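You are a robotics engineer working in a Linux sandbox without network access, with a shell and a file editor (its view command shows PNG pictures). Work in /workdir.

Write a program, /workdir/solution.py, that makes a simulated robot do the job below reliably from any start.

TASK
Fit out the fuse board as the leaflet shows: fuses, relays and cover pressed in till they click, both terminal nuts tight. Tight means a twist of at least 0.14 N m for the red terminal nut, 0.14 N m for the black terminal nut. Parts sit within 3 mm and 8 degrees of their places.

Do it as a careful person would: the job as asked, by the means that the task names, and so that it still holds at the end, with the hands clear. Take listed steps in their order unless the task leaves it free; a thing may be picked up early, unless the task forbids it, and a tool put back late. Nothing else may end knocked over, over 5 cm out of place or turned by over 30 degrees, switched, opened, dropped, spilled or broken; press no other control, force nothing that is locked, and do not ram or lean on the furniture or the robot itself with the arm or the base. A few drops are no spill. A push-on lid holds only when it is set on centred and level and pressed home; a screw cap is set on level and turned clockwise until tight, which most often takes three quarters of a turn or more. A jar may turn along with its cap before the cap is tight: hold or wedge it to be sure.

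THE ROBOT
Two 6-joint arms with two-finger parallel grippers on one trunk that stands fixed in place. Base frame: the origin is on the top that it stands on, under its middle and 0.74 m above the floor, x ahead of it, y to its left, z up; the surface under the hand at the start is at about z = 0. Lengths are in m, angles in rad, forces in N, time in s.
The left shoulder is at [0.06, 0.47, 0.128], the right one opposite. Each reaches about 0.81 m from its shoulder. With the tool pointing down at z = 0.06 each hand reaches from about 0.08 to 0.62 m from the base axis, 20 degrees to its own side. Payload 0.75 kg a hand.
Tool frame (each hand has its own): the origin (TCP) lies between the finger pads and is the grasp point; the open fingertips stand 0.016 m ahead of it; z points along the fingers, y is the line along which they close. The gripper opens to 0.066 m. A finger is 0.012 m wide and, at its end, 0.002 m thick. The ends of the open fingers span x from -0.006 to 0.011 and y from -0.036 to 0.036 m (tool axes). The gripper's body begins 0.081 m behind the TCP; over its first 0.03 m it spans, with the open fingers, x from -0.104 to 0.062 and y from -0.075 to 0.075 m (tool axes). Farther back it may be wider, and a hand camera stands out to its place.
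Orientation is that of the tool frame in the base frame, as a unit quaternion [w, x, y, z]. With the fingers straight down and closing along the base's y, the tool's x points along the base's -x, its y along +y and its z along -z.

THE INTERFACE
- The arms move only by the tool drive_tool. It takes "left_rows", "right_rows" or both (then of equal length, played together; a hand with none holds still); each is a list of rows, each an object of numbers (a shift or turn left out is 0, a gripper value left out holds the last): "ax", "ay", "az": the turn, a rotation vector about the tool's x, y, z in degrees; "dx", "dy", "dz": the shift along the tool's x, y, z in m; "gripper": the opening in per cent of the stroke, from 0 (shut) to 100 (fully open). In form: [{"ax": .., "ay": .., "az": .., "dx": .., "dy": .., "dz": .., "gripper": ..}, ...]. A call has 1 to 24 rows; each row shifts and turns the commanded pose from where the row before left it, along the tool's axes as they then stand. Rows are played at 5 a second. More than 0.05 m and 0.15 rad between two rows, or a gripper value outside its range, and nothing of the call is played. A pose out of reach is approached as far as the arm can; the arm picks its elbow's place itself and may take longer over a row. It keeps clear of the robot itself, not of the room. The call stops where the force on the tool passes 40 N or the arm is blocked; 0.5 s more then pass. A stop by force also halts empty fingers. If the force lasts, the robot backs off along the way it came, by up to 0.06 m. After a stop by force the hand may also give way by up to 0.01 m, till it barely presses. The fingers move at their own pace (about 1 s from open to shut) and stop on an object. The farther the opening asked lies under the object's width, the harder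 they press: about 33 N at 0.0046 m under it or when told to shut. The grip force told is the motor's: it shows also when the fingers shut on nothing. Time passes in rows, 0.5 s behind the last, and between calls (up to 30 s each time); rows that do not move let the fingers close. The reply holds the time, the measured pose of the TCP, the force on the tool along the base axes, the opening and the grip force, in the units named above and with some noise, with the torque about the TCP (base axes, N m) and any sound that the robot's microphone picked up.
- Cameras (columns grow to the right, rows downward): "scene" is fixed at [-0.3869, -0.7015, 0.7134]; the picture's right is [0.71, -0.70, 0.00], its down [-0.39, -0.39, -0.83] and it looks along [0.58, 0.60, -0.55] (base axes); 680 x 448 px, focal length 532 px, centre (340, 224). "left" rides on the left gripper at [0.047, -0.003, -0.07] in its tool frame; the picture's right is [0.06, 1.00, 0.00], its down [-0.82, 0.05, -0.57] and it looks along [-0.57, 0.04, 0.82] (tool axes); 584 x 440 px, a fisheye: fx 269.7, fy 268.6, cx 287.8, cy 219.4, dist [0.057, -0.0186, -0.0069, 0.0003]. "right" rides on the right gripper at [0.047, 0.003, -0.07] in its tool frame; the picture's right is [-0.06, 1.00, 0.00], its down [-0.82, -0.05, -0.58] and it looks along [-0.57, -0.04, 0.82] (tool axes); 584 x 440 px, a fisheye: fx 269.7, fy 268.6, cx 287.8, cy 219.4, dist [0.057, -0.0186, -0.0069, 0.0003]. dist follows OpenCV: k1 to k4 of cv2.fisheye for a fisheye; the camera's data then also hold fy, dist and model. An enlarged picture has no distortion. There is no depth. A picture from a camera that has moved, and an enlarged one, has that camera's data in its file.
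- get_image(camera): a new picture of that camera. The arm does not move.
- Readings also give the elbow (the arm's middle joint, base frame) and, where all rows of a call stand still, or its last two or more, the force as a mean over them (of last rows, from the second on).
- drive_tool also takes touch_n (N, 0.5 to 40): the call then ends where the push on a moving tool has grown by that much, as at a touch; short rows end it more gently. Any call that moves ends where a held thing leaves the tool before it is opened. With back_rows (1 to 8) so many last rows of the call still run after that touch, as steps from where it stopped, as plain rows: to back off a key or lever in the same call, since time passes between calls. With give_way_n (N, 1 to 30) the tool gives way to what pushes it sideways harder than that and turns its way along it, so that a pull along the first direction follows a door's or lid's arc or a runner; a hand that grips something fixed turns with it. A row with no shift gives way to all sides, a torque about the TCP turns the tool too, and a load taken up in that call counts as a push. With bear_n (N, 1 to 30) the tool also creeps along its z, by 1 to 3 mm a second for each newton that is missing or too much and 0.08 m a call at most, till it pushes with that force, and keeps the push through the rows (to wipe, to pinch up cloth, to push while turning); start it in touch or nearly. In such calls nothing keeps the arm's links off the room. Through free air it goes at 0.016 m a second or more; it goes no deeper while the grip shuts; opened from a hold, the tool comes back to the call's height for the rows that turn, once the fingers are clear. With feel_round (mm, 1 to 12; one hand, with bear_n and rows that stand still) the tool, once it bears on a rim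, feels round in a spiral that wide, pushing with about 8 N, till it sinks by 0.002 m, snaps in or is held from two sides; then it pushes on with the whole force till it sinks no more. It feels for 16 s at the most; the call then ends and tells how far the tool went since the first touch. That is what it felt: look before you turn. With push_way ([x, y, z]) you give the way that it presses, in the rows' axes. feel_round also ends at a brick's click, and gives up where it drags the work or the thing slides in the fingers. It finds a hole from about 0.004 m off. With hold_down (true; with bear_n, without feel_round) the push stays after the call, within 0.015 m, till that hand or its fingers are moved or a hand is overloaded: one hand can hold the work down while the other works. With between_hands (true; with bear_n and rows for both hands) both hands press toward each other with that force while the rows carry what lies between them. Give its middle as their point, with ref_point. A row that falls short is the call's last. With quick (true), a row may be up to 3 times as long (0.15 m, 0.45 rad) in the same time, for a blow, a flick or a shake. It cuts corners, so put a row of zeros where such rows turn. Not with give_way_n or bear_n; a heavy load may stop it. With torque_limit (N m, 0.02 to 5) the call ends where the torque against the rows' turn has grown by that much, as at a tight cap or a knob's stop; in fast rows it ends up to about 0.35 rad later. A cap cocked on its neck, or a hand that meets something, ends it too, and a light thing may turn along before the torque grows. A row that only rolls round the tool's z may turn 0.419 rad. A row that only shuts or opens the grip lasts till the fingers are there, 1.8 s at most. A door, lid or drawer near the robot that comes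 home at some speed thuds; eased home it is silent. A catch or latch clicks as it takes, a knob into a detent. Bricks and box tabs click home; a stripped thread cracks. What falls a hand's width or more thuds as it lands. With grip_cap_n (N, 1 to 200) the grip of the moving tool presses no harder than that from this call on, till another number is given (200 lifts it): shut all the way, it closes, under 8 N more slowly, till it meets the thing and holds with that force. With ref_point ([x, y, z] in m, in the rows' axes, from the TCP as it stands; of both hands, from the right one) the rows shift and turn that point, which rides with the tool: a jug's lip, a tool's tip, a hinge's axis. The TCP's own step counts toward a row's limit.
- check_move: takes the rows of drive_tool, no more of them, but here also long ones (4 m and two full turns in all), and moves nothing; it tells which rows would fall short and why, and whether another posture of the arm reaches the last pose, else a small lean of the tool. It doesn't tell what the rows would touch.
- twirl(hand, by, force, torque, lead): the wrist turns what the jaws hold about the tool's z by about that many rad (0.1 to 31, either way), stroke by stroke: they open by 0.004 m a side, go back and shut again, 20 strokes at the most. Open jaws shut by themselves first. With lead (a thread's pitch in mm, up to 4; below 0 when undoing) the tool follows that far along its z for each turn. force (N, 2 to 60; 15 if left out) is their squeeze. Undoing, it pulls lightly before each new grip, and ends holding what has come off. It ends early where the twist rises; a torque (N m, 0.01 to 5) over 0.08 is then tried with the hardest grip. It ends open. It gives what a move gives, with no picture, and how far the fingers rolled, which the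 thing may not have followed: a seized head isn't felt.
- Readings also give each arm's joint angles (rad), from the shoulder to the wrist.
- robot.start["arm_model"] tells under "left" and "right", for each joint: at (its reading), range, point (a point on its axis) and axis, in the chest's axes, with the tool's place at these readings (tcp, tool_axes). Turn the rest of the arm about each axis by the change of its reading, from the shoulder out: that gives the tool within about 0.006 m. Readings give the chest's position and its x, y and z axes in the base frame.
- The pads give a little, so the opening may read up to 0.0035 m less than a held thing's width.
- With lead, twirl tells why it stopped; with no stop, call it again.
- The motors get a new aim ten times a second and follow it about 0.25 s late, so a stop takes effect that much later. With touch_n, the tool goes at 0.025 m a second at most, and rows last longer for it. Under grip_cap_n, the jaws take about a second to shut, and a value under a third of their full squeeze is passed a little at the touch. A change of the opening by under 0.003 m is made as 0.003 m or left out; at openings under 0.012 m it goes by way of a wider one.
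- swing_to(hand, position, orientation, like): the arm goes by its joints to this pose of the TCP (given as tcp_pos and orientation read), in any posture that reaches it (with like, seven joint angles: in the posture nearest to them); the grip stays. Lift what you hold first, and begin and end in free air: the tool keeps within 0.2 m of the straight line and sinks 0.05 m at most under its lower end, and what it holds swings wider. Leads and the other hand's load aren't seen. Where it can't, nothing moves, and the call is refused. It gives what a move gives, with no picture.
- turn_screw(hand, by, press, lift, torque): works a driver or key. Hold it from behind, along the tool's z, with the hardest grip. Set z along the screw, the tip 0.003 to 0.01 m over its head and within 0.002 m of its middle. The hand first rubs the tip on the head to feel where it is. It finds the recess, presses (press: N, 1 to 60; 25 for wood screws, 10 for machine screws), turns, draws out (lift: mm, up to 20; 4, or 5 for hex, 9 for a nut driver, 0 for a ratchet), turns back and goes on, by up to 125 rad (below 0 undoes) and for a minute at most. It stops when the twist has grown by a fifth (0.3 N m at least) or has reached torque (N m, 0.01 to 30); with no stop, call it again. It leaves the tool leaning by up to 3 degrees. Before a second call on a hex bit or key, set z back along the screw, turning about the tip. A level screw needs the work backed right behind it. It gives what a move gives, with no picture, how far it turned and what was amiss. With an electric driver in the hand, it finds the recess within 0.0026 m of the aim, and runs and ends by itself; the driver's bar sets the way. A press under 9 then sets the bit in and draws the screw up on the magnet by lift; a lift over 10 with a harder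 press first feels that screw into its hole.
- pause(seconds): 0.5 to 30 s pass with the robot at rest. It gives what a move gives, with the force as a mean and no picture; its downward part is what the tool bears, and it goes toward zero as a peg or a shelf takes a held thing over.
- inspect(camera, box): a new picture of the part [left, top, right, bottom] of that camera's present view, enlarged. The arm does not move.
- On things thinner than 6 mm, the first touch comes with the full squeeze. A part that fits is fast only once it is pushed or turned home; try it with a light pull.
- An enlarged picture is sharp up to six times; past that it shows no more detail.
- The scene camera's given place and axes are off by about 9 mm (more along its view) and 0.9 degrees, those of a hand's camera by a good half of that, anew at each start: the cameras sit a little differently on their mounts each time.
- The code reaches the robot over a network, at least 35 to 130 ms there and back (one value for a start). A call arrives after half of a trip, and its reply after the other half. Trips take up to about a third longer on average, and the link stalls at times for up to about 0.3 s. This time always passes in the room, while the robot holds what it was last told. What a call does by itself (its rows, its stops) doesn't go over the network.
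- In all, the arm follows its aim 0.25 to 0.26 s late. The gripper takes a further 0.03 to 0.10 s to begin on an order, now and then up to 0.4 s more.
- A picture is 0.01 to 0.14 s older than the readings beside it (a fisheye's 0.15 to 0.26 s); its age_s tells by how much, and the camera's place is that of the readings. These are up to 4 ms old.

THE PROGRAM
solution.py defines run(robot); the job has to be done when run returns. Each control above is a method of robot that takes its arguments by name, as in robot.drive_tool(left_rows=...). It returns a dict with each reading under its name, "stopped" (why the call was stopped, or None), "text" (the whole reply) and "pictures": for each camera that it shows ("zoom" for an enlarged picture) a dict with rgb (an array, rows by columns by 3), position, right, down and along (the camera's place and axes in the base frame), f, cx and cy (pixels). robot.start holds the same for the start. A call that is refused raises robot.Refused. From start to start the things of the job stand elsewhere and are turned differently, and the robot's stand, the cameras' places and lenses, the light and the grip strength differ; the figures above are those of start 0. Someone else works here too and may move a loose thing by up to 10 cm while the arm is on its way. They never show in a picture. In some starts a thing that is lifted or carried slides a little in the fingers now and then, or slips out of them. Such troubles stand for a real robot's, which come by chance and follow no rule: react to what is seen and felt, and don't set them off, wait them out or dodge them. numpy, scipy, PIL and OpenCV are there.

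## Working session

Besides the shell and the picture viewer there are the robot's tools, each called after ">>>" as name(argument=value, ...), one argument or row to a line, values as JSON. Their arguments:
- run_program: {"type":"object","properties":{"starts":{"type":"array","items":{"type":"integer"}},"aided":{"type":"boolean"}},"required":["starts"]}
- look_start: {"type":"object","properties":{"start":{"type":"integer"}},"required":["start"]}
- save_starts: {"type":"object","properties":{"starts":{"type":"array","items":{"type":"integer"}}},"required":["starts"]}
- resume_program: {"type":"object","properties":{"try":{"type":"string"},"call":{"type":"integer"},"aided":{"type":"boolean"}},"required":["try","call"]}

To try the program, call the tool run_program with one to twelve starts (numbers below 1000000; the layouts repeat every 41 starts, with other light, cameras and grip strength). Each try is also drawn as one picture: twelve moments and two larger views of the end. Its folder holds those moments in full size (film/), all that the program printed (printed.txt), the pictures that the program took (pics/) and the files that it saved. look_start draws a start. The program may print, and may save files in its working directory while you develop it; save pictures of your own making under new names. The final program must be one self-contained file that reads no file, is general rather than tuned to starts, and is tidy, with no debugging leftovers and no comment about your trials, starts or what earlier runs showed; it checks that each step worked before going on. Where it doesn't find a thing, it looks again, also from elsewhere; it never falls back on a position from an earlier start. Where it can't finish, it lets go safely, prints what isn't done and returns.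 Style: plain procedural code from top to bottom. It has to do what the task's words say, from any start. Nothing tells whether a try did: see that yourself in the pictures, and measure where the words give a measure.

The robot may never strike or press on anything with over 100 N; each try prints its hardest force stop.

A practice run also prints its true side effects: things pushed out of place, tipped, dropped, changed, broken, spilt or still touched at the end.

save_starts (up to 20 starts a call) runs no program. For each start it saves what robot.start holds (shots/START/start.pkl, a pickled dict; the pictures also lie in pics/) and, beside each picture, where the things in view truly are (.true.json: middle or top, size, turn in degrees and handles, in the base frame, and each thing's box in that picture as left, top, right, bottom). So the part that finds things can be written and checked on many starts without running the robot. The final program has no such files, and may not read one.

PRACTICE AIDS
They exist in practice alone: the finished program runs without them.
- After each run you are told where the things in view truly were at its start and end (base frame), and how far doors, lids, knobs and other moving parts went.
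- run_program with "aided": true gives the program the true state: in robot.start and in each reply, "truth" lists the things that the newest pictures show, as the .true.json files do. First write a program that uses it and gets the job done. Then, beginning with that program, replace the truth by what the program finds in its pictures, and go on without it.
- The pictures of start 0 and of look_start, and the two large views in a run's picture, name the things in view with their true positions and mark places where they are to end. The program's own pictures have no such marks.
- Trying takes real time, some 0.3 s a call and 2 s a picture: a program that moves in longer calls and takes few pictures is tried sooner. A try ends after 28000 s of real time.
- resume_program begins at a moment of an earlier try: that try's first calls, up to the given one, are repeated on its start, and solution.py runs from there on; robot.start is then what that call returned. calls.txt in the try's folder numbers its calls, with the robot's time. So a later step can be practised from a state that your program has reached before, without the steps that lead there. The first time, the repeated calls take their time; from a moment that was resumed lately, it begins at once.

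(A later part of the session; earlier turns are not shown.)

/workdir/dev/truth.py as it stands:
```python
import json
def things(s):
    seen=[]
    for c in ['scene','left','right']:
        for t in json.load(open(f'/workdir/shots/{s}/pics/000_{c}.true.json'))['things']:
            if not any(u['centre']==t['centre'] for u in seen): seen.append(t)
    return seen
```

```bash
cd /workdir; cat src/p6*.py src/p7*.py
```

```text
# ---------------------------------------------------------------- finding the parts

HUES = {"red": 2, "orange": 23, "yellow": 49, "green": 131, "blue": -138, "cream": 47, "black": 0, "clear": -165}
DIRECTIONS = circle(0, 0, 1)


def balanced(job, view):
    """A view's picture in shares of the bare table's colour."""
    pixels = np.stack(grid(*[np.arange(0, size, 5.0) for size in view.grey.shape[::-1]]), -1)
    x, y, _ = carry(inverse(job.board), point_at_height(view, pixels, 0)).T
    bare = ((sample(view.free, pixels) > 0.9) & (np.abs(x + 0.05) < 0.55) & (np.abs(y + 0.05) < 0.3)
            & ((np.abs(x + 0.1) > 0.27) | (np.abs(y) > 0.085)))
    colours = sample(view.rgb, pixels[bare] if bare.sum() > 100 else pixels)
    return (view.rgb / np.median(colours[colours.sum(1) >= np.median(colours.sum(1))], 0)).astype(np.float32)


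def chroma(image, colour):
    """Each pixel's colour as a complex number that is real for the given hue, and its brightness."""
    red, green, blue = np.moveaxis(blur(image, 0.9 if colour in ("cream", "clear") else 0.5), -1, 0)
    return (red - (green + blue) / 2 + 0.866j * (green - blue)) * np.exp(-1j * HUES[colour] * DEG), (red + green + blue) / 3


def outline_image(view, colour):
    """A picture that rises from a part of this colour toward its surroundings."""
    tint, level = chroma(view.balanced, colour)
    if colour == "black":
        return 2 * level
    own = tint.real - np.minimum(np.abs(tint.imag), np.maximum(tint.real, 0)) * (colour != "clear")
    return (own * {"cream": -6, "clear": -12}.get(colour, -1.5)).astype(np.float32)


def likeness(image, colour):
    """How strongly each pixel shows a colour, and which pixels count as having it."""
    tint, level = chroma(image, colour)
    level = np.maximum(level, 0.12)
    tint /= level + 0.1
    along, aside = tint.real.astype(np.float32), np.abs(tint.imag)
    if colour == "black":
        shade = -np.log(level)
        sharp = np.hypot(*np.gradient(blur(shade, 0.6))) > 0.1
        return shade, (level < 0.55) & (np.abs(tint) < 0.13) & grown(sharp, 1)
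    if colour == "cream":
        return 5 * along, (along > 0.06) & (aside < 0.6 * along) & (level > 0.35) & ~grown(np.abs(tint) > 0.3, 3)
    return along, (along > 0.3) & (aside < (0.5 if colour in ("green", "blue") else 0.2) * along)


def paint_solid(mask, view, pose, solid, value, grow):
    """Paint a box as the fisheye bends it."""
    x, y, z = np.linspace(*solid, 2 if length(solid[1] - solid[0]) < 0.06 else 7).T
    for x_span in zip(x, x[1:]):
        for y_span in zip(y, y[1:]):
            corners = carry(inverse(view.pose) @ pose, np.stack(grid(x_span, y_span, z[[0, -1]]), -1))
            if (unit(corners)[:, 2] > 0.2).all():
                paint_hull(mask, project(view.lens, corners), value, grow)


def open_pixels(job, view, colour):
    """Where a part of this colour can be told from the fingers and the fixed things."""
    free, (sheet, _) = view.free.copy(), job.fixtures["leaflet"]
    solids = {"black": BOARD_SOLIDS[:3] + HOUSINGS, "clear": BOARD_SOLIDS[:2], "cream": RACK_SOLIDS + BOARD_SOLIDS[-4:]}.get(colour, BOARD_SOLIDS[-4:])
    for solid in solids:
        paint_solid(free, view, job.board, solid, 0, 2)
    if job.leaflet_found:
        paint_solid(free, view, sheet, LEAFLET_FACE, 0, 0)
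    return free


def blobs_in(job, view, colour):
    """Patches of a colour that are about as large as a part, with their extents in all directions."""
    strength, mask = likeness(view.balanced, colour)
    free = open_pixels(job, view, colour)
    mask = ~grown(~grown(mask & (free > 0), 2), 2) if colour == "black" else grown(~grown(~grown(mask & (free > 0), 1), 2), 1)
    blobs = []
    for contour in cv2.findContours(mask.astype(np.uint8), cv2.RETR_EXTERNAL, cv2.CHAIN_APPROX_SIMPLE)[0]:
        hull, (left, top, width, height) = cv2.convexHull(contour), cv2.boundingRect(contour)
        spot = point_at_height(view, [left + (width - 1) / 2, top + (height - 1) / 2], 0.012)
        scale = length(spot - view.pose[:3, 3]) / view.lens.focal[0]
        if cv2.contourArea(hull) * scale ** 2 < 120 * MM ** 2 or max(width, height) * scale > 0.07 or scale > 2.3 * MM:
            continue
        corner = np.maximum([left - 6, top - 6], 0)
        crop = np.s_[corner[1]:top + height + 6, corner[0]:left + width + 6]
        values, usable = strength[crop], free[crop] > 0
        own = cv2.fillConvexPoly(np.zeros(values.shape, np.uint8), hull - corner, 1) > 0
        ring = grown(own, 4) & ~grown(own, 2) & usable
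        inside, outside = np.median(values[own]), np.median(values[ring]) if ring.any() else np.inf
        if inside - outside < 0.22:
            continue
        fine = blur(cv2.resize(values, None, fx=3, fy=3), 2)
        brink = (np.hypot(*np.gradient(fine)) > 0.03 * (inside - outside)) & (cv2.Laplacian(fine, -1) < 0)
        brink &= np.kron(grown(own, 1) & usable, np.ones((3, 3), bool)) & (fine > 0.3 * inside + 0.7 * outside)
        if brink.sum() < 30:
            continue
        outline = (np.argwhere(brink)[:, ::-1] - 1) / 3 + corner
        reach = outline @ DIRECTIONS.T
        whole = sample(free, outline[reach.argmax(0)] + 2 * DIRECTIONS) > 0.99
        blobs.append(Record(view=view, shot=(view, -strength, free), extents=reach.max(0) + 0.2, whole=whole,
                            scale=scale, spot=spot, ray=unit(spot - view.pose[:3, 3])))
    return blobs


def meeting_point(blobs):
    """The point nearest to the blobs' lines of sight; one line alone meets the usual height of a part."""
    across = [np.eye(3) - np.outer(blob.ray, blob.ray) for blob in blobs]
    level = np.diag([0, 0, 0.003])
    return np.linalg.solve(sum(across) + level, sum(a @ blob.spot for a, blob in zip(across, blobs)) + level @ blobs[0].spot)


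def group_blobs(blobs):
    """Sets of blobs from different views that show the same thing, the best attested first."""
    groups = []
    while True:
        best = []
        for index, first in enumerate(blobs):
            for second in blobs[index + 1:]:
                if second.view is not first.view and length(second.spot - first.spot) < 0.06:
                    point = meeting_point([first, second])
                    near = {id(b.view): b for b in blobs if length(np.cross(b.ray, point - b.spot)) < 4 * MM + 2.5 * b.scale}
                    if -0.006 < point[2] < 0.055 and len(near) > len(best):
                        best = list(near.values())
        if len(best) < 2:
            return groups
        groups.append(best)
        blobs = [blob for blob in blobs if not any(blob is taken for taken in best)]


def outline_misfit(kind, blobs, poses):
    """Move each pose to where the blobs put it; return the poses and how badly their outlines then fit, in mm."""
    poses = poses.copy()
    for _ in range(2):
        normal, pull, misfit = np.eye(3) * 3000, 0, 0
        for blob in blobs:
            ways = DIRECTIONS[blob.whole]
            gap = blob.extents[blob.whole] - (pixels_of(blob.view, carry(poses, kind.hull)) @ ways.T).max(1)
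            gap -= kind.model.rounding / blob.scale
            move = gap @ ways @ inverse(ways.T @ ways + 0.1 * np.eye(2))
            misfit += np.minimum(np.abs(gap - move @ ways.T), 5).sum(1)
            middle = poses[:, :3, 3].mean(0)
            slopes = (pixels_of(blob.view, middle + 1e-5 * np.eye(3)) - pixels_of(blob.view, middle[None])) / 1e-5 @ ways.T
            normal, pull = normal + slopes @ slopes.T, pull + gap @ slopes.T
        poses[:, :3, 3] += pull @ inverse(normal)
    return poses, misfit / max(sum(blob.whole.sum() * MM / blob.scale for blob in blobs), 1)


def rest_poses(kind, yaws):
    """The ways a kind lies on the table, about the middle of its body."""
    return spin(Z, np.array(yaws) * DEG) @ shift(z=-kind.rest[2, 3]) @ kind.rest


def fit_outlines(job, kind, blobs):
    """The pose of the body that best explains some blobs, and its misfit in mm. Lying at rest is preferred."""
    middle = shift(*meeting_point(blobs))
    poses, misfits = outline_misfit(kind, blobs, middle @ rest_poses(kind, np.arange(0, 180, 180 if kind is NUT else 2)))
    resting = poses[misfits.argmin()]
    misfit = misfits.min() + max(abs(resting[2, 3] - kind.rest[2, 3]) / MM - 3, 0) / 8
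    if abs(resting[2, 3] - kind.rest[2, 3]) < (3 if kind is FUSE else 5) * MM:
        resting[2, 3] += 0.75 * (kind.rest[2, 3] - resting[2, 3])
    lenience = 0.12 if kind is FUSE else 0.6
    if misfit < 0.15 + lenience:
        return resting, misfit
    turns = from_twist(np.c_[Rotation.random(1500, job.random).as_rotvec(), np.zeros((1500, 3))])
    poses, misfits = outline_misfit(kind, blobs, np.concatenate([middle @ turns, resting[None]]))
    for spread in (8, 4, 2, 1):
        best = poses[np.argsort(misfits)[:8]]
        twists = job.random.normal(0, np.r_[[spread * DEG] * 3, 0, 0, 0], (240, 6))
        poses, misfits = outline_misfit(kind, blobs, np.concatenate([best, np.repeat(best, 30, 0) @ from_twist(twists)]))
    return (poses[misfits.argmin()], misfits.min() + lenience) if misfits.min() + lenience < misfit else (resting, misfit)


def leg_evidence(kind, pose, blobs):
    """Whether the views show (above 0) or deny the edges of a part's blades or pins in this pose."""
    rises = [np.zeros(20)]
    for blob in blobs:
        view, shown = blob.view, outline_misfit(kind, [blob], pose[None])[0][0]
        beside = view.free.copy()
        paint_hull(beside, pixels_of(view, carry(shown, box_corners(kind.solids[0]))), 0, 2)
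        edges = visible_edges(kind.legs, shown, view, beside)
        if len(edges.pixels):
            across, along = edges.across[:, None], edges.across[:, None, ::-1] * [1, -1]
            line = edges.pixels[:, None] + np.arange(-3, 3.1)[:, None] * across
            profiles = [sample(view.balanced, line + k * along) for k in (-1.5, 0, 1.5)]
            steps = length(sum(profiles)[:, 2:] - sum(profiles)[:, :-2]) / 3
            sharpness = steps.max(1) - steps.min(1) - 0.5 * length(profiles[0] - profiles[2]).mean(1)
            rises.append(np.clip(sharpness, 0, 0.25) - 0.045)
    return np.concatenate(rises).mean()


def choose_end(job, kind, pose, blobs):
    """Turn a fitted body so that its legs are where the views and the ground allow. Also tells how sure that is."""
    poses = pose @ kind.ends
    ground = [obstacle(job.board, solid) for solid in job.fixtures["board"][1]]
    room = gaps(carry(poses, kind.skin), 0, ground) / MM
    scores = np.array([leg_evidence(kind, pose, blobs) for pose in poses]) - 0.02 * np.maximum(np.abs(room) - 4, 0)
    if kind is not FUSE:
        scores += 0.1 * poses[:, 2, 2]
    return poses[scores.argmax()], np.diff(np.sort(scores))[-1]


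def identify(job, colour, blobs):
    """Which kind of part a group of blobs shows and how it lies, or None."""
    kinds = {kind.name: kind for named, kind, _ in STEPS if named == colour}.values()
    (pose, misfit), kind = min(((fit_outlines(job, kind, blobs), kind) for kind in kinds), key=lambda fit: fit[0][1])
    if misfit > (2.0 if colour in ("black", "cream") else 3.5):
        return None
    pose, sureness = choose_end(job, kind, pose, blobs)
    return Record(kind=kind, pose=pose, misfit=misfit, sureness=sureness, scale=sorted(blob.scale for blob in blobs)[1])


def cached_blobs(job, view, colour):
    if colour not in view.blobs:
        view.blobs[colour] = blobs_in(job, view, colour)
    return view.blobs[colour]


def points_at(blob, part):
    return part.pose is not None and length(np.cross(blob.ray, part.pose[:3, 3] - blob.spot)) < 0.014


def in_plain_sight(job, view, part):
    eye, middle = view.pose[:3, 3], part.pose[:3, 3]
    pixels = pixels_of(view, carry(part.pose, part.kind.hull))
    return length(eye - middle) < 0.25 and sample(open_pixels(job, view, part.colour), pixels).mean() > 0.6


def update_parts(job, views):
    """Bring the places of the loose parts up to date with some views. A part that has gone loses its place."""
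    for colour in list(HUES)[:-1]:
        parts = [part for part in job.parts if part.colour == colour]
        loose = [part for part in parts if not part.fitted]
        blobs = [blob for view in views for blob in cached_blobs(job, view, colour)] if loose else []
        blobs = [blob for blob in blobs if not any(part.fitted and points_at(blob, part) for part in parts)]
        finds = [find for find in (identify(job, colour, group) for group in group_blobs(blobs)) if find]
        for part in loose:
            if part.pose is not None:
                same = [find for find in finds if length(find.pose[:3, 3] - part.pose[:3, 3]) < 0.018]
                finds = [find for find in finds if not any(find is other for other in same)]
                if same and same[0].scale < max(part.scale, 0.9 * MM):
                    part.pose = None
                    finds.append(Record(**{**vars(same[0]), "misfit": 0}))
                elif not same and in_plain_sight(job, views[-1], part) and not any(
                        points_at(blob, part) for blob in cached_blobs(job, views[-1], colour)):
                    part.pose = None
        for find in sorted(finds, key=lambda find: find.misfit):
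            for part in loose:
                if part.pose is None and part.kind is find.kind:
                    part.pose, part.sureness, part.scale, part.views = find.pose, find.sureness, find.scale, views
                    break
    cover = job.parts[-1]
    if cover.pose is None or length(views[-1].target - cover.pose[:3, 3]) < 0.03:
        find_cover(job, cover, views)


def find_cover(job, cover, views):
    """Find the clear cover by its tint, and measure it by its outline."""
    shots = [(view, outline_image(view, "clear"), open_pixels(job, view, "clear")) for view in views]
    tints = [np.clip(-image, -0.3, 0.6) * free * (view.balanced[..., 1] > 0.45) for view, image, free in shots]
    score, place = best_rectangle(table_map(views, tints, 0.03), (0.207, 0.127), np.arange(0, 180, 3) * DEG, (0, 0.65, -0.62, 0.62))
    fit = fit_edges(COVER.model, on_table(*place) @ COVER.rest, shots, [12, 8, 5, 4, 3, 2, 2], np.r_[0.003, 0.003, 0.1, 0.02, 0.02, 0.002], 0.06)
    if score > 0.25 and fit.matched > 150 and fit.share > 0.4:
        cover.pose, cover.sureness, cover.views = fit.pose, 1.0, views
    else:
        cover.pose = None


def search(job, wanted, views, centre=None):
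    """Look over the table, the least seen places first, until the wanted parts have been found."""
    spots = np.stack(grid(np.arange(-0.04, 0.62, 0.03), np.arange(-0.52, 0.6, 0.03), [0.01]), -1)
    worth = (gaps(spots[:, None], 0, obstacles_for(job, job.arms[0], planning=True)) > 0).astype(float)
    if centre is not None:
        worth *= 1 + 20 * (length(spots - centre) < 0.12)
    nearness = np.exp(-(length(spots[:, None] - spots) / 0.11) ** 2)
    views = list(views)
    for _ in range(26):
        if views:
            update_parts(job, views)
        if all(part.pose is not None for part in wanted):
            return
        seen = sum((sample(view.free, pixels_of(view, spots)) * (length(spots - view.pose[:3, 3]) < 0.5) for view in views), 0)
        target = spots[(nearness @ (worth * 0.45 ** seen) * (worth > 0)).argmax()]
        worth *= 1 - 0.7 * np.exp(-(length(spots - target) / 0.06) ** 2)
        near = [view for view in views if length(view.target - target) < 0.1]
        view = look_at(job, target, 0.32, [10, 25], near, 0.03)
        views += [view] if view else []


def look_at(job, target, distance, slants, unlike, room, arm=None):
    """Glance at a point with the given or else the nearer arm, or with the other if that one cannot."""
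    for arm in sorted(job.arms, key=lambda other: (other is not arm, -other.side * (target[1] + 0.04))):
        view = glance(job, arm, target, distance, slants, unlike, room)
        if view:
            return view
    return None


def examine(job, part):
    """Look closely at a part from different sides until it is clear how it lies."""
    views, target = [], part.pose[:3, 3]
    for _ in range(5):
        view = look_at(job, target, 0.26 if part.kind is COVER else 0.16, [12, 27, 42], views[-2:], 0.01, views[0].arm if views else None)
        views += [view] if view else []
        if len(views) > 1:
            update_parts(job, views[-3:])
            if part.pose is None:
                return search(job, [part], views[-2:], target)
            if part.views[-1] is view and part.sureness > 0.05 and length(part.pose[:3, 3] - target) < 0.04:
                return
            target = part.pose[:3, 3]


# ---------------------------------------------------------------- planning a grip
# A grip is the tool's pose in the part's frame.

PAD_END = np.array([4.5, 0, 16.3]) * MM
PAD_POINTS = PAD_END + np.stack(grid(np.linspace(-4, 4, 5), [0], -np.arange(1, 22, 2)), -1) * MM
PAD_PLACES = np.stack(grid(np.arange(-6, 6.1, 1.5), [0], np.arange(-10, 12.1, 1)), -1) * MM
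APPROACH = 0.035


def grip_turns(across, leans):
    """Turns of the tool: about the part's z, and then leaning (camera upward at positive angles)."""
    across, leans = grid(np.array(across) * DEG, np.array(leans) * DEG)
    return spin(Z, across) @ spin(Y, np.pi + leans)


def fitting_turns(kind):
    """The turns of the tool with which a kind is put on the board, and what each costs."""
    across = np.array({NUT.name: np.arange(0, 360, 30), COVER.name: [0, 180]}.get(kind.name, np.arange(0, 360, 90)))
    leans = np.array({FUSE.name: [-10, 0, 10, 20, 28, *range(36, 52, 3)], NUT.name: [0]}.get(kind.name, [-20, -10, 0, 10, 20, 30, 40, 48]))
    turned, leant = grid(across, leans)
    costs = 0.04 * np.abs(leant - 3) if kind is not FUSE else 0.1 * np.maximum(leant - 42, 0) + 1.5 * (turned % 180 == 90)
    return grip_turns(across, leans), costs


def any_turns(kind):
    turns = grip_turns(np.arange(0, 360, 30 if kind is NUT else 90), np.arange(-180, 180, 10))
    return turns, np.zeros(len(turns))


def held_width(kind, grip):
    return 2 * (kind.half[0] if kind is NUT else np.abs(grip[:3, 1]) @ kind.half)


def posture_cost(joints):
    return 0.15 / np.maximum(joint_room(joints), 1e-3)


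def best_grip(kind, turn, start, goal, obstacles):
    """Where the pads go best for one turn of the tool: cost, grip and opening."""
    grips = turn @ shift(*(PAD_PLACES - PAD_END).T)
    pads = carry(grips, PAD_POINTS)
    touching = (np.abs(pads) < kind.half - 0.7 * MM).all(2)
    count = touching.sum(1)
    middle = (pads * touching[..., None]).sum(1) / np.maximum(count, 1)[:, None]
    costs = 40 / np.maximum(count, 1) + length(0.8 * grips[:, :2, 3] if kind is NUT else 0.3 * middle[:, :2]) / MM
    grips, costs, width = grips[count >= 7], costs[count >= 7], held_width(kind, turn)
    best = np.inf, None, None
    for spare, extra in ((0.012, 0), (0.006, 1)):
        closing = np.vstack([finger_spheres(width + gap)[:80] for gap in (0, spare)])
        coming = finger_spheres(width + spare) - [0, 0, 0.012, 0]
        at_start, at_goal = np.vstack([closing, coming]), finger_spheres(width + 0.005)
        room = np.minimum(gaps(carry(start @ grips, at_start[:, :3]), at_start[:, 3], obstacles, -2 * MM),
                          gaps(carry(goal @ grips, at_goal[:, :3]), at_goal[:, 3], obstacles, -2 * MM) - MM)
        lowest = np.minimum(*(carry(pose @ grips, closing[:, :3])[..., 2].min(1) for pose in (start, goal)))
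        total = np.where((room > 0.5 * MM) & (lowest > 1.1 * MM), costs + extra + 0.8 * np.maximum(3 - room / MM, 0), np.inf)
        if len(total) and total.min() < best[0]:
            best = total.min(), grips[total.argmin()], width + spare
    return best


def plan_move(job, part, start, goals, turns, turn_costs):
    """The best arm, grip and goal for taking a part from one pose to one of some others, or None."""
    kind, options = part.kind, []
    for arm in job.arms:
        at_start = solve_joints(arm, start @ turns @ shift(z=-0.012))
        for goal in goals:
            at_goal = solve_joints(arm, goal @ turns @ shift(z=-0.012))
            costs = turn_costs + posture_cost(at_start) + posture_cost(at_goal) + 0.1 * effort(at_start, at_goal)
            costs += 2 * np.maximum((start @ turns)[:, 2, 2] + 0.75, 0) + 2 * np.maximum((goal @ turns)[:, 2, 2] + 0.75, 0)
            usable = (costs < 12) & ((start @ turns)[:, 2, 2] < -0.4) & ((goal @ turns)[:, 2, 2] < -0.4)
            options += [(costs[index], arm, goal, turns[index]) for index in np.flatnonzero(usable)]
    around = {arm.name: obstacles_for(job, arm, part, planning=True) for arm in job.arms}
    best = Record(cost=np.inf)
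    for cost, arm, goal, turn in sorted(options, key=lambda option: option[0]):
        if cost + (1.7 if kind is NUT else 1.2) > best.cost:
            break
        obstacles = around[arm.name] + [obstacle(pose, leg) for pose in (start, goal) for leg in kind.solids[1:] if kind is COVER]
        more, grip, opening = best_grip(kind, turn, start, goal, obstacles)
        if cost + more < best.cost:
            pick, place = start @ grip, goal @ grip
            joints = solve_joints(arm, np.array([pick, pick @ shift(z=-APPROACH), shift(z=0.04) @ pick, place, shift(z=0.05) @ place]))
            room = clearance(arm, joints, opening, obstacles, fingers=False)
            if joint_room(joints).min() > 0.03 and (room > [0.005, 0.005, 0.005, 0.014, 0.014]).all():
                best = Record(cost=cost + more, arm=arm, part=part, grip=grip, opening=opening, start=start, goal=goal)
    return best if np.isfinite(best.cost) else None


def seats(job, part):
    return job.board @ shift(*np.array(part.seat) * MM) @ spin(Z, np.arange(0, 360, 30 if part.kind is NUT else 180) * DEG)


def plan_fitting(job, part, start):
    return plan_move(job, part, start, seats(job, part), *fitting_turns(part.kind))


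def free_places(job, part, rest):
    """Poses on the table, turned all ways, with room for the part and the fingers."""
    spots = np.stack(grid(np.arange(0.1, 0.52, 0.025), np.arange(-0.45, 0.46, 0.025), [0.045]), -1)
    radius = length(carry(rest, part.kind.skin)[:, :2]).max() + (0.005 if part.kind is COVER else 0.03)
    ring = np.c_[np.vstack([circle(0, 0, radius), circle(0, 0, radius / 2, 8)]), np.full(32, -0.04)]
    spots = spots[gaps(spots[:, None] + ring, 0, obstacles_for(job, job.arms[0], part, planning=True), -1) > 0]
    return (shift(*spots.T[:2])[:, None] @ spin(Z, np.arange(0, 360, 30) * DEG) @ rest).reshape(-1, 4, 4)


def plan_setting_down(job, part):
    """A move to a free place on the table from which the part can be fitted, or that at least turns it on its side."""
    kind, (turns, costs) = part.kind, fitting_turns(part.kind)
    for rest in kind.rests:
        places = free_places(job, part, rest)
        ease = np.full(len(places), 50.0)
        for arm in job.arms:
            at_seat = np.min([posture_cost(solve_joints(arm, seat @ turns)) for seat in seats(job, part)], 0)
            tools = places[:, None] @ turns
            ease = np.minimum(ease, (posture_cost(solve_joints(arm, tools)) + at_seat + costs + 50 * (tools[..., 2, 2] > -0.6)).min(1))
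        ease += 3 * length(places[:, :3, 3] - part.pose[:3, 3]) + job.random.uniform(0, 0.6, len(places))
        plans = []
        for place in places[np.argsort(ease)[:40]]:
            plan = plan_move(job, part, part.pose, place @ spin(Z, np.arange(2) * np.pi), *any_turns(kind))
            onward = plan and (plan_fitting(job, part, place) if rest is kind.rest else plan)
            plans += [(plan.cost + 2 * onward.cost, plan)] if onward else []
            if len(plans) == 4:
                break
        if plans:
            return min(plans, key=lambda rated: rated[0])[1]
    return None
```

```bash
cd /workdir; cat src/p8*.py
```

```text
# ---------------------------------------------------------------- handling a part

def refit(job, view, part, guesses, free, spread, axes, reach):
    """Measure a part in one view, starting from some guesses at its pose. None if it does not show."""
    view.balanced = balanced(job, view)
    model, image = part.kind.model, outline_image(view, part.colour)
    coarse = view, np.maximum(image, -0.25), free
    if part.kind is NUT and unit(view.pose[:3, 3] - guesses[0][:3, 3]) @ guesses[0][:3, 2] > 0.6:
        model, image, guesses, spread = NUT_HOLE, view.grey, guesses[:1], spread * [0.01, 0.01, 0.01, 1, 1, 0.1]
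        coarse = view, image, free
    fits = [fit_edges(model, guess, [coarse], [5, 4, 3, 2, 2], spread, 0.05, axes)
            for guess in [guesses[0], *search_edges(model, guesses, coarse, reach)]]
    best = max(fits, key=lambda fit: fit.share)
    fit = fit_edges(model, best.pose, [(view, image, free)], [2.5, 2, 1.5], spread, 0.05, axes)
    return fit if fit.share > 0.4 else None


def holds(arm):
    return arm.held is not None and abs(arm.width + MM - held_width(arm.held.kind, inverse(arm.in_hand))) < 3.5 * MM


def measure_in_hand(job, arm, view):
    """Find how the held part sits between the fingers."""
    if not holds(arm):
        raise Setback("it has slipped out of the fingers")
    tool = tool_pose(arm, view.joints)
    turns = from_twist(np.outer(np.array([0, -8, 8, -16, 16]) * DEG, np.r_[arm.in_hand[1, :3], 0, 0, 0]))
    free = view.free if arm.held.kind is COVER else np.ones_like(view.free)
    fit, slid = (refit(job, view, arm.held, tool @ arm.in_hand @ some, free, np.r_[0.01, pitch, 0.01, 0.004, 0.0005, 0.004], tool, reach)
                 for some, pitch, reach in ((turns[:1], 0.02, 8), (turns, 0.1, 24)))
    if slid is not None and slid.share > (0.5 if fit is None else fit.share + 0.1):
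        fit = slid
    if fit is not None:
        arm.in_hand = inverse(tool) @ fit.pose
    return fit


def pick_up(job, plan):
    arm, part = plan.arm, plan.part
    use(job, arm)
    travel(job, arm, solve_joints(arm, part.pose @ plan.grip @ shift(z=-APPROACH)), plan.opening)
    view = look(arm)
    fit = refit(job, view, part, [part.pose], view.free, np.r_[0.01, 0.01, 0.04, 0.003, 0.003, 0.002], np.eye(4), 24)
    if fit is None:
        raise Setback("it is not where it was")
    part.pose = fit.pose
    glide(arm, part.pose @ plan.grip @ shift(z=-0.004))
    glide(arm, part.pose @ plan.grip, tolerance=0.8 * MM)
    grip = inverse(part.pose) @ tool_pose(arm)
    set_fingers(arm, 0)
    arm.held, arm.plan, arm.in_hand = part, plan, inverse(plan.grip) @ shift(*(plan.grip - grip)[:3, 3])
    arm.in_hand[1, 3] = 0
    if not holds(arm):
        raise Setback("the fingers did not get it")
    glide(arm, shift(z=0.04) @ tool_pose(arm))
    measure_in_hand(job, arm, look(arm))


def has_room(job, arm, tool):
    """Whether the hand, with the fingers as they are, can be at this pose."""
    joints, obstacles, fingers = solve_joints(arm, tool[None]), obstacles_for(job, arm), finger_spheres(arm.width)
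    return (joint_room(joints)[0] > -0.03 and clearance(arm, joints, arm.width, obstacles, fingers=False)[0] > 0.004
            and gaps(carry(tool, fingers[:, :3])[None], fingers[:, 3], obstacles)[0] > -MM)


def let_go(arm):
    arm.held.pose, arm.held = tool_pose(arm) @ arm.in_hand, None
    set_fingers(arm, arm.width + 0.007)
    glide(arm, shift(z=0.04) @ tool_pose(arm))


def set_down(job, arm, place):
    """Set the held part down at a place; if it has slid in the fingers, as nearly so as the hand can."""
    planned = place @ arm.plan.grip
    travel(job, arm, solve_joints(arm, shift(z=0.03) @ planned))
    measure_in_hand(job, arm, look(arm))
    tool = place @ inverse(arm.in_hand)
    if not has_room(job, arm, tool):
        sunk = carry(place, arm.held.kind.skin)[:, 2].min() - carry(planned, load_of(arm))[:, 2].min()
        tool = shift(z=max(sunk, 0)) @ planned
    glide(arm, shift(z=0.004) @ tool)
    creep(arm, shift(z=-0.0005) @ tool)
    let_go(arm)


def fetch(job, part):
    """Get a part into a hand, first setting it down elsewhere if need be. Returns the plan for fitting it."""
    for _ in range(4):
        if part.pose is None:
            search(job, [part], [], part.last_place)
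        if part.pose is not None:
            examine(job, part)
        if part.pose is None:
            raise Setback("it is not to be seen")
        direct = plan_fitting(job, part, part.pose)
        plan = direct or plan_setting_down(job, part)
        if plan is None:
            raise Setback("the fingers cannot get at it")
        pick_up(job, plan)
        if direct:
            return plan
        set_down(job, plan.arm, plan.goal)
    raise Setback("no grip brings it to its place")


# ---------------------------------------------------------------- pressing a part in

def latched(arm):
    """How many parts have been heard to click in and stay in."""
    return sum(sound.count("snap") - sound.count("pop") for sound in arm.sounds)


def line_up(job, arm, seat, height, tolerance=None):
    """Look at the held part and the board, and hold the part over its seat. Returns the seat as seen."""
    view = look(arm)
    measure_in_hand(job, arm, view)
    fit = fit_board(job, view)
    seen = (job.board if fit is None else fit.pose) @ inverse(job.board) @ seat
    if not has_room(job, arm, seat @ inverse(arm.in_hand)):
        raise Setback("it has slid too far in the fingers")
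    glide(arm, shift(z=height) @ seen @ inverse(arm.in_hand), tolerance=tolerance)
    return seen


def height_over(arm, seat):
    return (inverse(seat) @ tool_pose(arm) @ arm.in_hand)[2, 3]


def feel_round(arm):
    """Let the arm feel for the opening under the part that it holds, and take the push off again."""
    rows, down = arm.name + "_rows", [float(value) for value in -tool_pose(arm)[2, :3]]
    take_readings(arm, arm.robot.drive_tool(**{rows: [{"dz": 0.0}] * 2}, bear_n=9, feel_round=4, push_way=down))
    if not arm.stopped:
        nudge = dict(zip(("dx", "dy", "dz"), (0.002 * value for value in down)))
        take_readings(arm, arm.robot.drive_tool(**{rows: [nudge] * 6}, touch_n=0.5))
    arm.aim = arm.joints


def press_home(arm, depth):
    """Push the tool down by some depth, and then harder and harder until something clicks."""
    before, path = latched(arm), straight(arm, shift(z=-max(depth, 0)) @ tool_pose(arm), step=0.003)
    aims = led_aims(arm, path)
    for force in (11, 17, 23, 29):
        lead = push_lead(arm, path[-1], np.array([0, 0, -force]))
        if not drive(arm, aims + [path[-1] + lead] * 2, pace=0.25) or latched(arm) > before:
            break
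        aims = []
    drive(arm, [arm.joints], pace=0.4)


def put_in(job, arm, seat):
    """Bring the held part to its seat, and press it till it clicks or, if it is a nut, leave it on its stud."""
    kind = arm.held.kind
    travel(job, arm, solve_joints(arm, shift(z=kind.entry + 0.022) @ seat @ arm.plan.grip))
    for _ in range(3):
        line_up(job, arm, seat, kind.entry + 0.007)
        seen = line_up(job, arm, seat, kind.entry + 0.0025, 0.9 * MM)
        before = latched(arm)
        creep(arm, shift(z=kind.catch - 0.006) @ seen @ inverse(arm.in_hand))
        if latched(arm) <= before and height_over(arm, seen) > kind.catch - 0.003:
            feel_round(arm)
        if latched(arm) <= before and height_over(arm, seen) < kind.catch - 0.0025:
            if kind is NUT:
                return
            press_home(arm, height_over(arm, seen))
        if latched(arm) > before:
            return
        creep(arm, shift(z=kind.entry + 0.016 - height_over(arm, seen)) @ tool_pose(arm))
    raise Setback("it does not go in")


def hand_above(job, point, yaws):
    """Take a hand, fingers down, to 4 cm above a point, at the handiest of some turns. Returns its arm."""
    tools = shift(*point) @ spin(Z, yaws) @ spin(Y, np.pi)
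    options = [(posture_cost(joints), arm, joints) for arm in job.arms for joints in solve_joints(arm, shift(z=0.04) @ tools)]
    _, arm, joints = min(options, key=lambda option: option[0])
    use(job, arm)
    travel(job, arm, joints)
    return arm


def press_again(job, near):
    """Press with the fingertips on the fitted parts, the nearest first, while one of them is not clicked in."""
    pressed = [part for part in job.parts if part.fitted and part.kind is not NUT]
    for part in sorted(pressed, key=lambda part: length(part.pose[:3, 3] - near)):
        if latched(job.arms[0]) >= len(pressed):
            return
        top = part.pose[:3, 3] + [0, 0, part.kind.half[2]]
        arm = hand_above(job, top + [0, 0, PAD_END[2]], job.board_place[2] + np.arange(2) * np.pi + (part.kind is COVER) * np.pi / 2)
        set_fingers(arm, 0.01)
        glide(arm, shift(*(top + [0, 0, 0.007] - carry(tool_pose(arm), PAD_END[None])[0])) @ tool_pose(arm), tolerance=MM)
        press_home(arm, 0.007)
        glide(arm, shift(z=0.04) @ tool_pose(arm))
    if latched(job.arms[0]) < len(pressed):
        raise Setback("a part has come loose and does not click in again")


# ---------------------------------------------------------------- tightening a nut

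WRIST_TURN = 2.7
NUT_TURNS = 4.5


def roll_to(arm, angle, **options):
    """Turn the wrist alone. Tells whether it got there without a stop."""
    return drive(arm, [np.r_[arm.aim[:5], angle]], **options)


def grip_nut(arm, stud, roll, inward):
    """Grip a nut on its stud anew, with the wrist at this angle and the nut so far inward on the pads."""
    set_fingers(arm, 0.036)
    joints = solve_joints(arm, shift(*stud) @ shift(z=0.0095) @ spin(Y, np.pi))
    joints[5] = roll
    follow(arm, [joints])
    glide(arm, tool_pose(arm, joints) @ shift(x=-inward), tolerance=1.3 * MM)
    set_fingers(arm, 0)
    if not holds(arm):
        raise Setback("it is not on its stud")


def twist_home(arm):
    """Turn a gripped nut on in small steps. Tells whether it bears a twist well over the one asked for."""
    twists = []
    for _ in range(12):
        roll_to(arm, arm.aim[5] + 0.06)
        twists.append(arm.twist)
        if len(twists) > 2 and np.mean(twists[-3:]) > 0.29:
            break
    roll_to(arm, arm.joints[5])
    return np.mean(twists[-3:]) > 0.21 and holds(arm)


def screw_down(arm, seat):
    """Run the held nut down its stud, stroke by stroke, and tighten it. One that jams high up is eased back."""
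    stud, turned = np.r_[(tool_pose(arm) @ arm.in_hand)[:2, 3], seat[2, 3]], 0
    drive(arm, [arm.joints + push_lead(arm, arm.joints, np.array([0, 0, -4.0]))])
    for _ in range(16):
        start = arm.joints[5]
        free = roll_to(arm, WRIST_TURN, torque_limit=0.12)
        turned += arm.joints[5] - start
        if not free:
            grip_nut(arm, stud, 0, 0.0025)
            if twist_home(arm):
                if turned > NUT_TURNS * 2 * np.pi:
                    return
                roll_to(arm, -WRIST_TURN)
                turned -= WRIST_TURN
        grip_nut(arm, stud, -WRIST_TURN, 0)
    raise Setback("it does not get tight")
```

```bash
cd /workdir; cut -c1-400 runs/030_start4/log.txt; ls runs/030_start4 runs/030_start4/pics; cat dev/off.py dev/t22.py dev/build.py; cat dev/mock.py
```

```text
1 3.8 drive_tool right travel<use<glance<survey {'right_rows': 16} [0.2675, -0.4492, 0.3897] [0.9, 0.0, 3.4] [-0.06, 0.22, 0.02] 0.0659 []
2 6.4 drive_tool left travel<glance<survey<<lambda> {'left_rows': 10} [0.2819, 0.048, 0.2546] [1.5, -1.0, -0.2] [0.13, 0.07, 0.0] 0.0659 []
3 6.4 get_image left look<look<glance<survey<<lambda><persist {'camera': 'left'}     
4 13.4 drive_tool left travel<glance<survey<<lambda> {'left_rows': 24} [0.3593, 0.0179, 0.1733] [-7.6, 7.4, -2.6] [0.06, -0.07, 0.02] 0.0659 []
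5 15.7 drive_tool left travel<glance<survey<<lambda> {'left_rows': 9} [0.3786, 0.0139, 0.1455] [7.2, -8.0, 2.3] [0.12, 0.2, -0.06] 0.0659 []
6 15.7 get_image left look<look<glance<survey<<lambda><persist {'camera': 'left'}     
7 22.5 drive_tool left travel<glance<survey<<lambda> {'left_rows': 24} [0.2908, -0.0538, 0.153] [-2.9, 8.0, -1.8] [0.0, 0.0, 0.0] 0.0659 []
8 26.4 drive_tool left travel<glance<survey<<lambda> {'left_rows': 16} [0.2234, -0.0866, 0.16] [0.3, -8.3, -0.8] [0.1, 0.04, 0.05] 0.0659 []
9 26.4 get_image left look<look<glance<survey<<lambda><persist {'camera': 'left'}     
10 39.0 drive_tool right travel<<lambda><persist<run {'right_rows': 4} [0.2707, -0.4432, 0.3874] [1.4, 1.2, -1.0] [0.02, -0.01, 0.02] 0.0659 []
runs/030_start4:
calls.txt
film
film.png
log.txt
pics
printed.txt
solution.py
views.pkl

runs/030_start4/pics:
000_left.json
000_left.png
000_right.json
000_right.png
000_scene.json
000_scene.png
004_left.json
004_left.png
008_left.json
008_left.png
012_left.json
012_left.png
import os; os.environ['OMP_NUM_THREADS']='1'; os.environ['OPENBLAS_NUM_THREADS']='1'
import sys; sys.path.insert(0,'/workdir/dev')
import pickle,time,glob
import sol
from sol import *
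np.set_printoptions(precision=2,suppress=True,linewidth=200)
def unpack(job,d):
    arm=job.arms[d['arm']=='right']; rgb=d['rgb'].astype(np.float32)
    v=Record(arm=arm,joints=d['joints'],width=d['width'],lens=d['lens'],rgb=rgb,grey=blur(np.log(rgb.mean(2)+12),0.7)); place_view(v); return v
def bgr(v,g=0.7): return np.ascontiguousarray((255*(v.rgb[:,:,::-1]/255)**g).astype(np.uint8))
def dots(im,px,col=(0,255,0),r=0.7,sc=1,o=(0,0)):
    for u in px:
        if np.isfinite(u).all() and abs(u).max()<3000: cv2.circle(im,tuple(int(c) for c in ((u-o+.5)*sc-.5)*16),int(r*16),col,-1,16,4)
    return im
def sheet(ims,cols,name='a',sc=1):
    ims=[cv2.resize(i,None,fx=sc,fy=sc,interpolation=cv2.INTER_AREA if sc<1 else cv2.INTER_CUBIC) for i in ims]
    ims=[cv2.cvtColor(i,cv2.COLOR_GRAY2BGR) if i.ndim==2 else i for i in ims]
    H=max(i.shape[0] for i in ims);W=max(i.shape[1] for i in ims)
    ims=[cv2.copyMakeBorder(i,0,H-i.shape[0],0,W-i.shape[1],0) for i in ims]
    while len(ims)%cols: ims.append(ims[0]*0)
    cv2.imwrite(f'/workdir/view/{name}.png',np.vstack([np.hstack(ims[i:i+cols]) for i in range(0,len(ims),cols)]))
def load(path):
    st,D=pickle.load(open(path,'rb'))
    if len(st['pictures'])<3:
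        for p in sorted(glob.glob('/workdir/runs/*_'+path.split('/')[-2].split('_')[1]+'/views.pkl')):
            st=pickle.load(open(p,'rb'))[0]
            if len(st['pictures'])==3: break
    robot=Record(start=st)
    job=Record(arms=[make_arm(robot,'left',1,[]),make_arm(robot,'right',-1,[])],parts=[],sightings=[],views=[],fixtures={},board_place=np.zeros(3),random=np.random.default_rng(0))
    V=[unpack(job,d) for d in D]
    for v,d in zip(V,D): v.tag=d.get('tag')
    return job,V,st
from off import *
import io
def ck(run,n):
    K=dict(F=FUSE,R=RELAY,N=NUT,C=COVER)
    class U(pickle.Unpickler):
        def persistent_load(s,k): return K.get(k)
    return U(open(f'/workdir/runs/{run}/ck{n}.pkl','rb')).load()
if __name__=='__main__':
  J=ck('025_start2',225)
  for run in ('025_start2','026_start2'):
    st,D=pickle.load(open(f'/workdir/runs/{run}/views.pkl','rb')); job,V,st=load(f'/workdir/runs/{run}/views.pkl')
    for v,d in zip(V,D):
        if d['n']<215 or d['n']==229: continue
        v.arm.errors=d['errors']; place_view(v); T=tool_pose(v.arm,v.joints)
        g=search_edges(NUT_HOLE,[shift(z=.005 if d['n']>220 else .03)@J.seat],(v,v.grey,v.free*0+1),24)[0]
        f=fit_edges(NUT_HOLE,g,[(v,v.grey,v.free*0+1)],[4,3,2,2],np.r_[[1e-4]*3,.004,.004,.02],.05)
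        o=v.pose[:3,3]; r=unit(carry(f.pose,np.array([[0,0,.006]]))[0]-o); t=(J.seat[:2,3]-o[:2])@r[:2]/(r[:2]@r[:2])
        print(d['n'],round(f.share,2),'by axis',(o+t*r-J.seat[:3,3])*1000-[0,0,6],'by size',(f.pose[:3,3]-J.seat[:3,3])*1000,'tcp',(T[:3,3]-J.seat[:3,3])*1000,round(v.joints[5],2))
import glob,sys,os
# build.py [tail.py]: solution.py = src/p*.py (+ a dev tail); also dev/sol.py without the tail
src=''.join(open(f).read() for f in sorted(glob.glob('/workdir/src/p*.py')))
open('/workdir/dev/sol.py','w').write(src)
if len(sys.argv)>1 and sys.argv[1]=='lib': sys.exit()
tail=''.join('\n\n'+open('/workdir/dev/'+f).read() for f in sys.argv[1:])
open('/workdir/solution.py','w').write(src+tail); print(len((src+tail).splitlines()),'lines')
"""Offline stand-in for the robot: ideal motion, box renderer, no contact. mock.py START [tail]"""
import os; os.environ['OMP_NUM_THREADS']='1'; os.environ['OPENBLAS_NUM_THREADS']='1'
import sys,pickle,time,json; sys.path.insert(0,'/workdir/dev')
import numpy as np, cv2
from truth import things
G={'__name__':'sol'}; exec(compile(open('/workdir/solution.py').read(),'solution.py','exec'),G); globals().update({k:v for k,v in G.items() if k not in('__name__','sys','os')})
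RGB=dict(red=(1,.28,.26),orange=(1.15,.55,.2),yellow=(1.14,.97,.15),green=(.28,.75,.36),blue=(.27,.48,1),cream=(1.05,1.01,.89),black=(.3,.3,.3),clear=(.7,.78,.8))
class Mock:
    class Refused(Exception): pass
    def __init__(s,S):
        s.start=pickle.load(open(f'/workdir/shots/{S}/start.pkl','rb')); s.t=0; s.r=np.random.default_rng(S); s.n=0; s.np=0; s.turned=0
        s.A={n:make_arm(s,n,sd,[]) for n,sd in (('left',1),('right',-1))}
        for a in s.A.values(): a.pose=tool_pose(a); a.hold=None
        s.board=pickle.load(open('/tmp/boards.pkl','rb'))[S]; s.P=[]; s.leaf=on_table(0.62,0,-90*DEG)@LEAFLET_SHEET
        for t in things(S):
            c=np.array(t['centre']); nm=t['name']
            if nm=='leaflet': s.leaf=on_table(c[0],c[1],t['yaw']*DEG)@LEAFLET_SHEET; continue
            K=COVER if 'cover' in nm else {'fuse':FUSE,'relay':RELAY,'nut':NUT}[nm.split()[-1]]
            mid=(K.skin.min(0)+K.skin.max(0))/2
            R=spin(Z,t['yaw']*DEG+(np.pi*s.r.integers(2) if t['tilt']==90 else 0))@spin(Y,t['tilt']*DEG)
            if K is FUSE and t['tilt']==90 and c[2]>0.013: R=R@spin(Z,np.pi/2)
            s.P.append(Record(kind=K,colour='clear' if K is COVER else nm.split()[0],pose=shift(*c)@R@shift(*-mid)))
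        pic=s.start['pictures']['left']; s.lens=make_view(s.A['left'],pic).lens
        s.rays=sight_rays(s.lens,np.stack(np.meshgrid(np.arange(584.),np.arange(440.)),-1)).astype(np.float32)
    def reply(s,text='',stop=None):
        d=dict(t=s.t,stopped=stop,text=text,pictures={},heard=text)
        for n,a in s.A.items():
            x,y,z,w=Rotation.from_matrix(a.pose[:3,:3]).as_quat()
            d.update({n+'_orientation':[w,x,y,z],n+'_tcp_pos':a.pose[:3,3],n+'_grip_width':a.width,n+'_wrist_force':[0,0,0],n+'_wrist_torque':[0,0,.35*(s.turned>38)]})
        return d
    def drive_tool(s,left_rows=None,right_rows=None,**kw):
        a=s.A['left' if left_rows else 'right']; rows=left_rows or right_rows; text=''; s.n+=1; assert len(rows)<=24
        for r in rows:
            tw=np.array([r.get(k,0) for k in('ax','ay','az','dx','dy','dz')])*np.repeat([DEG,1],3); assert length(tw[:3])<=.42 and length(tw[3:])<=.05
            a.cmd=getattr(a,'cmd',a.pose)@from_twist(tw); a.pose=a.cmd; s.t+=.2
            if 'feel_round' in kw: return s.reply('','sank')
            if 'gripper' in r:
                w=r['gripper']/100*STROKE
                if a.hold and w>a.width+1e-3:
                    p=a.hold[0]; a.hold=None
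                    if hasattr(p,'snap'): p.pose=p.snap
                    if p.pose[2,3]<p.kind.rest[2,3]+0.004: p.pose[2,3]=p.kind.rest[2,3]
                if not a.hold:
                    for p in s.P:
                        h=inverse(a.pose)@p.pose; wd=held_width(p.kind,inverse(h))
                        if w<wd<=a.width+1e-3 and length(h[:3,3]-[.0045,0,.012])<.02:
                            h[1,3]=0; a.hold=p,h; w=wd-.001
                    a.width=w
            if a.hold:
                p,h=a.hold; q=inverse(s.board)@a.pose@h
                if p.kind is NUT:
                    if not .036<q[2,3]<.05 or abs(q[0,3]-.11)>.01: s.turned=0
                    elif abs(tw[2])>.02:
                        s.turned+=tw[2]; h[2,3]+=min(tw[2]/6.28*.001,max(q[2,3]-.0394,0)); p.pose=a.pose@h
                        if s.turned>38 and 'torque_limit' in kw: return s.reply('','torque')
                for c,k,seat in STEPS:
                    if k is p.kind and length(q[:2,3]-np.array(seat[:2])*MM)<.009 and q[2,3]<seat[2]*MM-.0003:
                        a.pose=shift(z=seat[2]*MM-q[2,3])@a.pose; ok=q[2,3]<seat[2]*MM-.006 and k is not NUT and not hasattr(p,'snap'); text='snap' if ok else text; ok and setattr(p,'snap',shift(*(s.board@np.r_[np.array(seat)*MM,1])[:3]-(a.pose@h)[:3,3])@a.pose@h)
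                p.pose=a.pose@h
        s.t+=.5; return s.reply(text)
    def pause(s,seconds): s.t+=seconds; return s.reply()
    def twirl(s,hand,**kw):
        a=s.A[hand]; s.t+=10
        for p in s.P:
            if p.kind is NUT and length(p.pose[:2,3]-a.pose[:2,3])<.012 and abs(p.pose[2,3]-a.pose[2,3])<.03:
                dz=[st for c,k,st in STEPS if k is NUT][0][2]*MM-p.pose[2,3]; p.pose[2,3]+=dz; a.pose=a.cmd=shift(z=dz)@a.pose
        a.hold=None; a.width=.032; return s.reply('the twist rose to 0.3 N m')
    def get_image(s,camera):
        a=s.A[camera]; C=a.pose@a.mount; s.np+=1; o=C[:3,3]; d=s.rays@C[:3,:3].T.astype(np.float32)
        depth=np.where(d[...,2]<0,-o[2]/np.minimum(d[...,2],-1e-6),9).astype(np.float32); im=np.ones((440,584,3),np.float32)*np.where(depth<3,1,.7)[...,None].astype(np.float32)
        def solid(pose,b,col):
            q=carry(inverse(C)@pose,box_corners(b))
            if (unit(q)[:,2]<.1).any(): return
            u=project(s.lens,q); m=3+int(np.ptp(u,axis=0).max()*.15); lo=np.maximum(u.min(0).astype(int)-m,0); hi=np.maximum(u.max(0).astype(int)+m,0); c=np.s_[lo[1]:hi[1],lo[0]:hi[0]]
            I=inverse(pose); oo=I[:3,:3]@o+I[:3,3]; dd=d[c]@I[:3,:3].T+1e-9
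            if dd.size==0: return
            t=(b[:,None,None]-oo)/dd; near=t.min(0); t0=near.max(-1); hit=(t0<t.max(0).min(-1))&(t0<depth[c])
            depth[c][hit]=t0[hit]; im[c][hit]=(.65+.35*np.abs(pose[2,:3]))[near.argmax(-1)[hit]][:,None]*col
        for b in BOARD_SOLIDS: solid(s.board,b,(.3,.3,.3))
        for b in RACK_SOLIDS: solid(s.board,b,RGB['cream'])
        for p in s.P:
            b=p.kind.solids[0].copy()
            if p.kind is NUT:
                for k in range(6): solid(p.pose@spin(Z,k*30*DEG),box(0,0,11.6,3.2,-6,6),RGB[p.colour]); solid(p.pose@spin(Z,k*30*DEG),box(0,0,3.1,.85,5,6.05),(.05,.05,.05))
            else: solid(p.pose,b-np.array([[-1],[1]])*.0003,(.45,.45,.45) if p.kind is COVER else RGB[p.colour])
            for b in p.kind.solids[1:]: solid(p.pose,b,(1.35,1.35,1.35) if p.kind is FUSE else (.7,.5,.15) if p.kind is RELAY else RGB[p.colour])
        rgb=np.clip(cv2.GaussianBlur(im,(0,0),.7)*170+s.r.normal(0,2,im.shape),0,255).astype(np.uint8)
        pic=dict(s.start['pictures'][camera],rgb=rgb,position=o,right=C[:3,0],down=C[:3,1],along=C[:3,2]); s.last=rgb
        return dict(pictures={camera:pic})
def patch(M):
    def sight_board(job,view):
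        job.board=M.board; job.board_place=np.zeros(3); job.fixtures['board']=M.board,BOARD_SOLIDS+RACK_SOLIDS; job.sightings.append(Record(arm=view.arm,of_board=True))
    def find_leaflet(job,views): job.fixtures['leaflet'],job.leaflet_found=(M.leaf,[LEAFLET_SOLID]),True
    G.update(sight_board=sight_board,find_leaflet=find_leaflet,fit_board=lambda job,view,wide=False:Record(pose=M.board,share=1,matched=500),add_sighting=lambda *a:None,calibrate=lambda job:None)
if __name__=='__main__':
    os.makedirs('/tmp/mock',exist_ok=True); os.chdir('/tmp/mock')
    for S in map(int,sys.argv[1:]):
        M=Mock(S); patch(M); t0=time.time()
        try: G['run'](M)
        finally: cv2.imwrite('/workdir/view/m.png',M.last[...,::-1]) if hasattr(M,'last') else 0
        ok=sum(any(p.kind is k and p.colour==c and length((inverse(M.board)@p.pose)[:3,3]-np.array(seat)*MM)<.003 for p in M.P) for c,k,seat in STEPS)
        print('== start',S,'seated',ok,'calls',M.n,'pics',M.np,'t %.0f real %.0f'%(M.t,time.time()-t0),flush=True)
```

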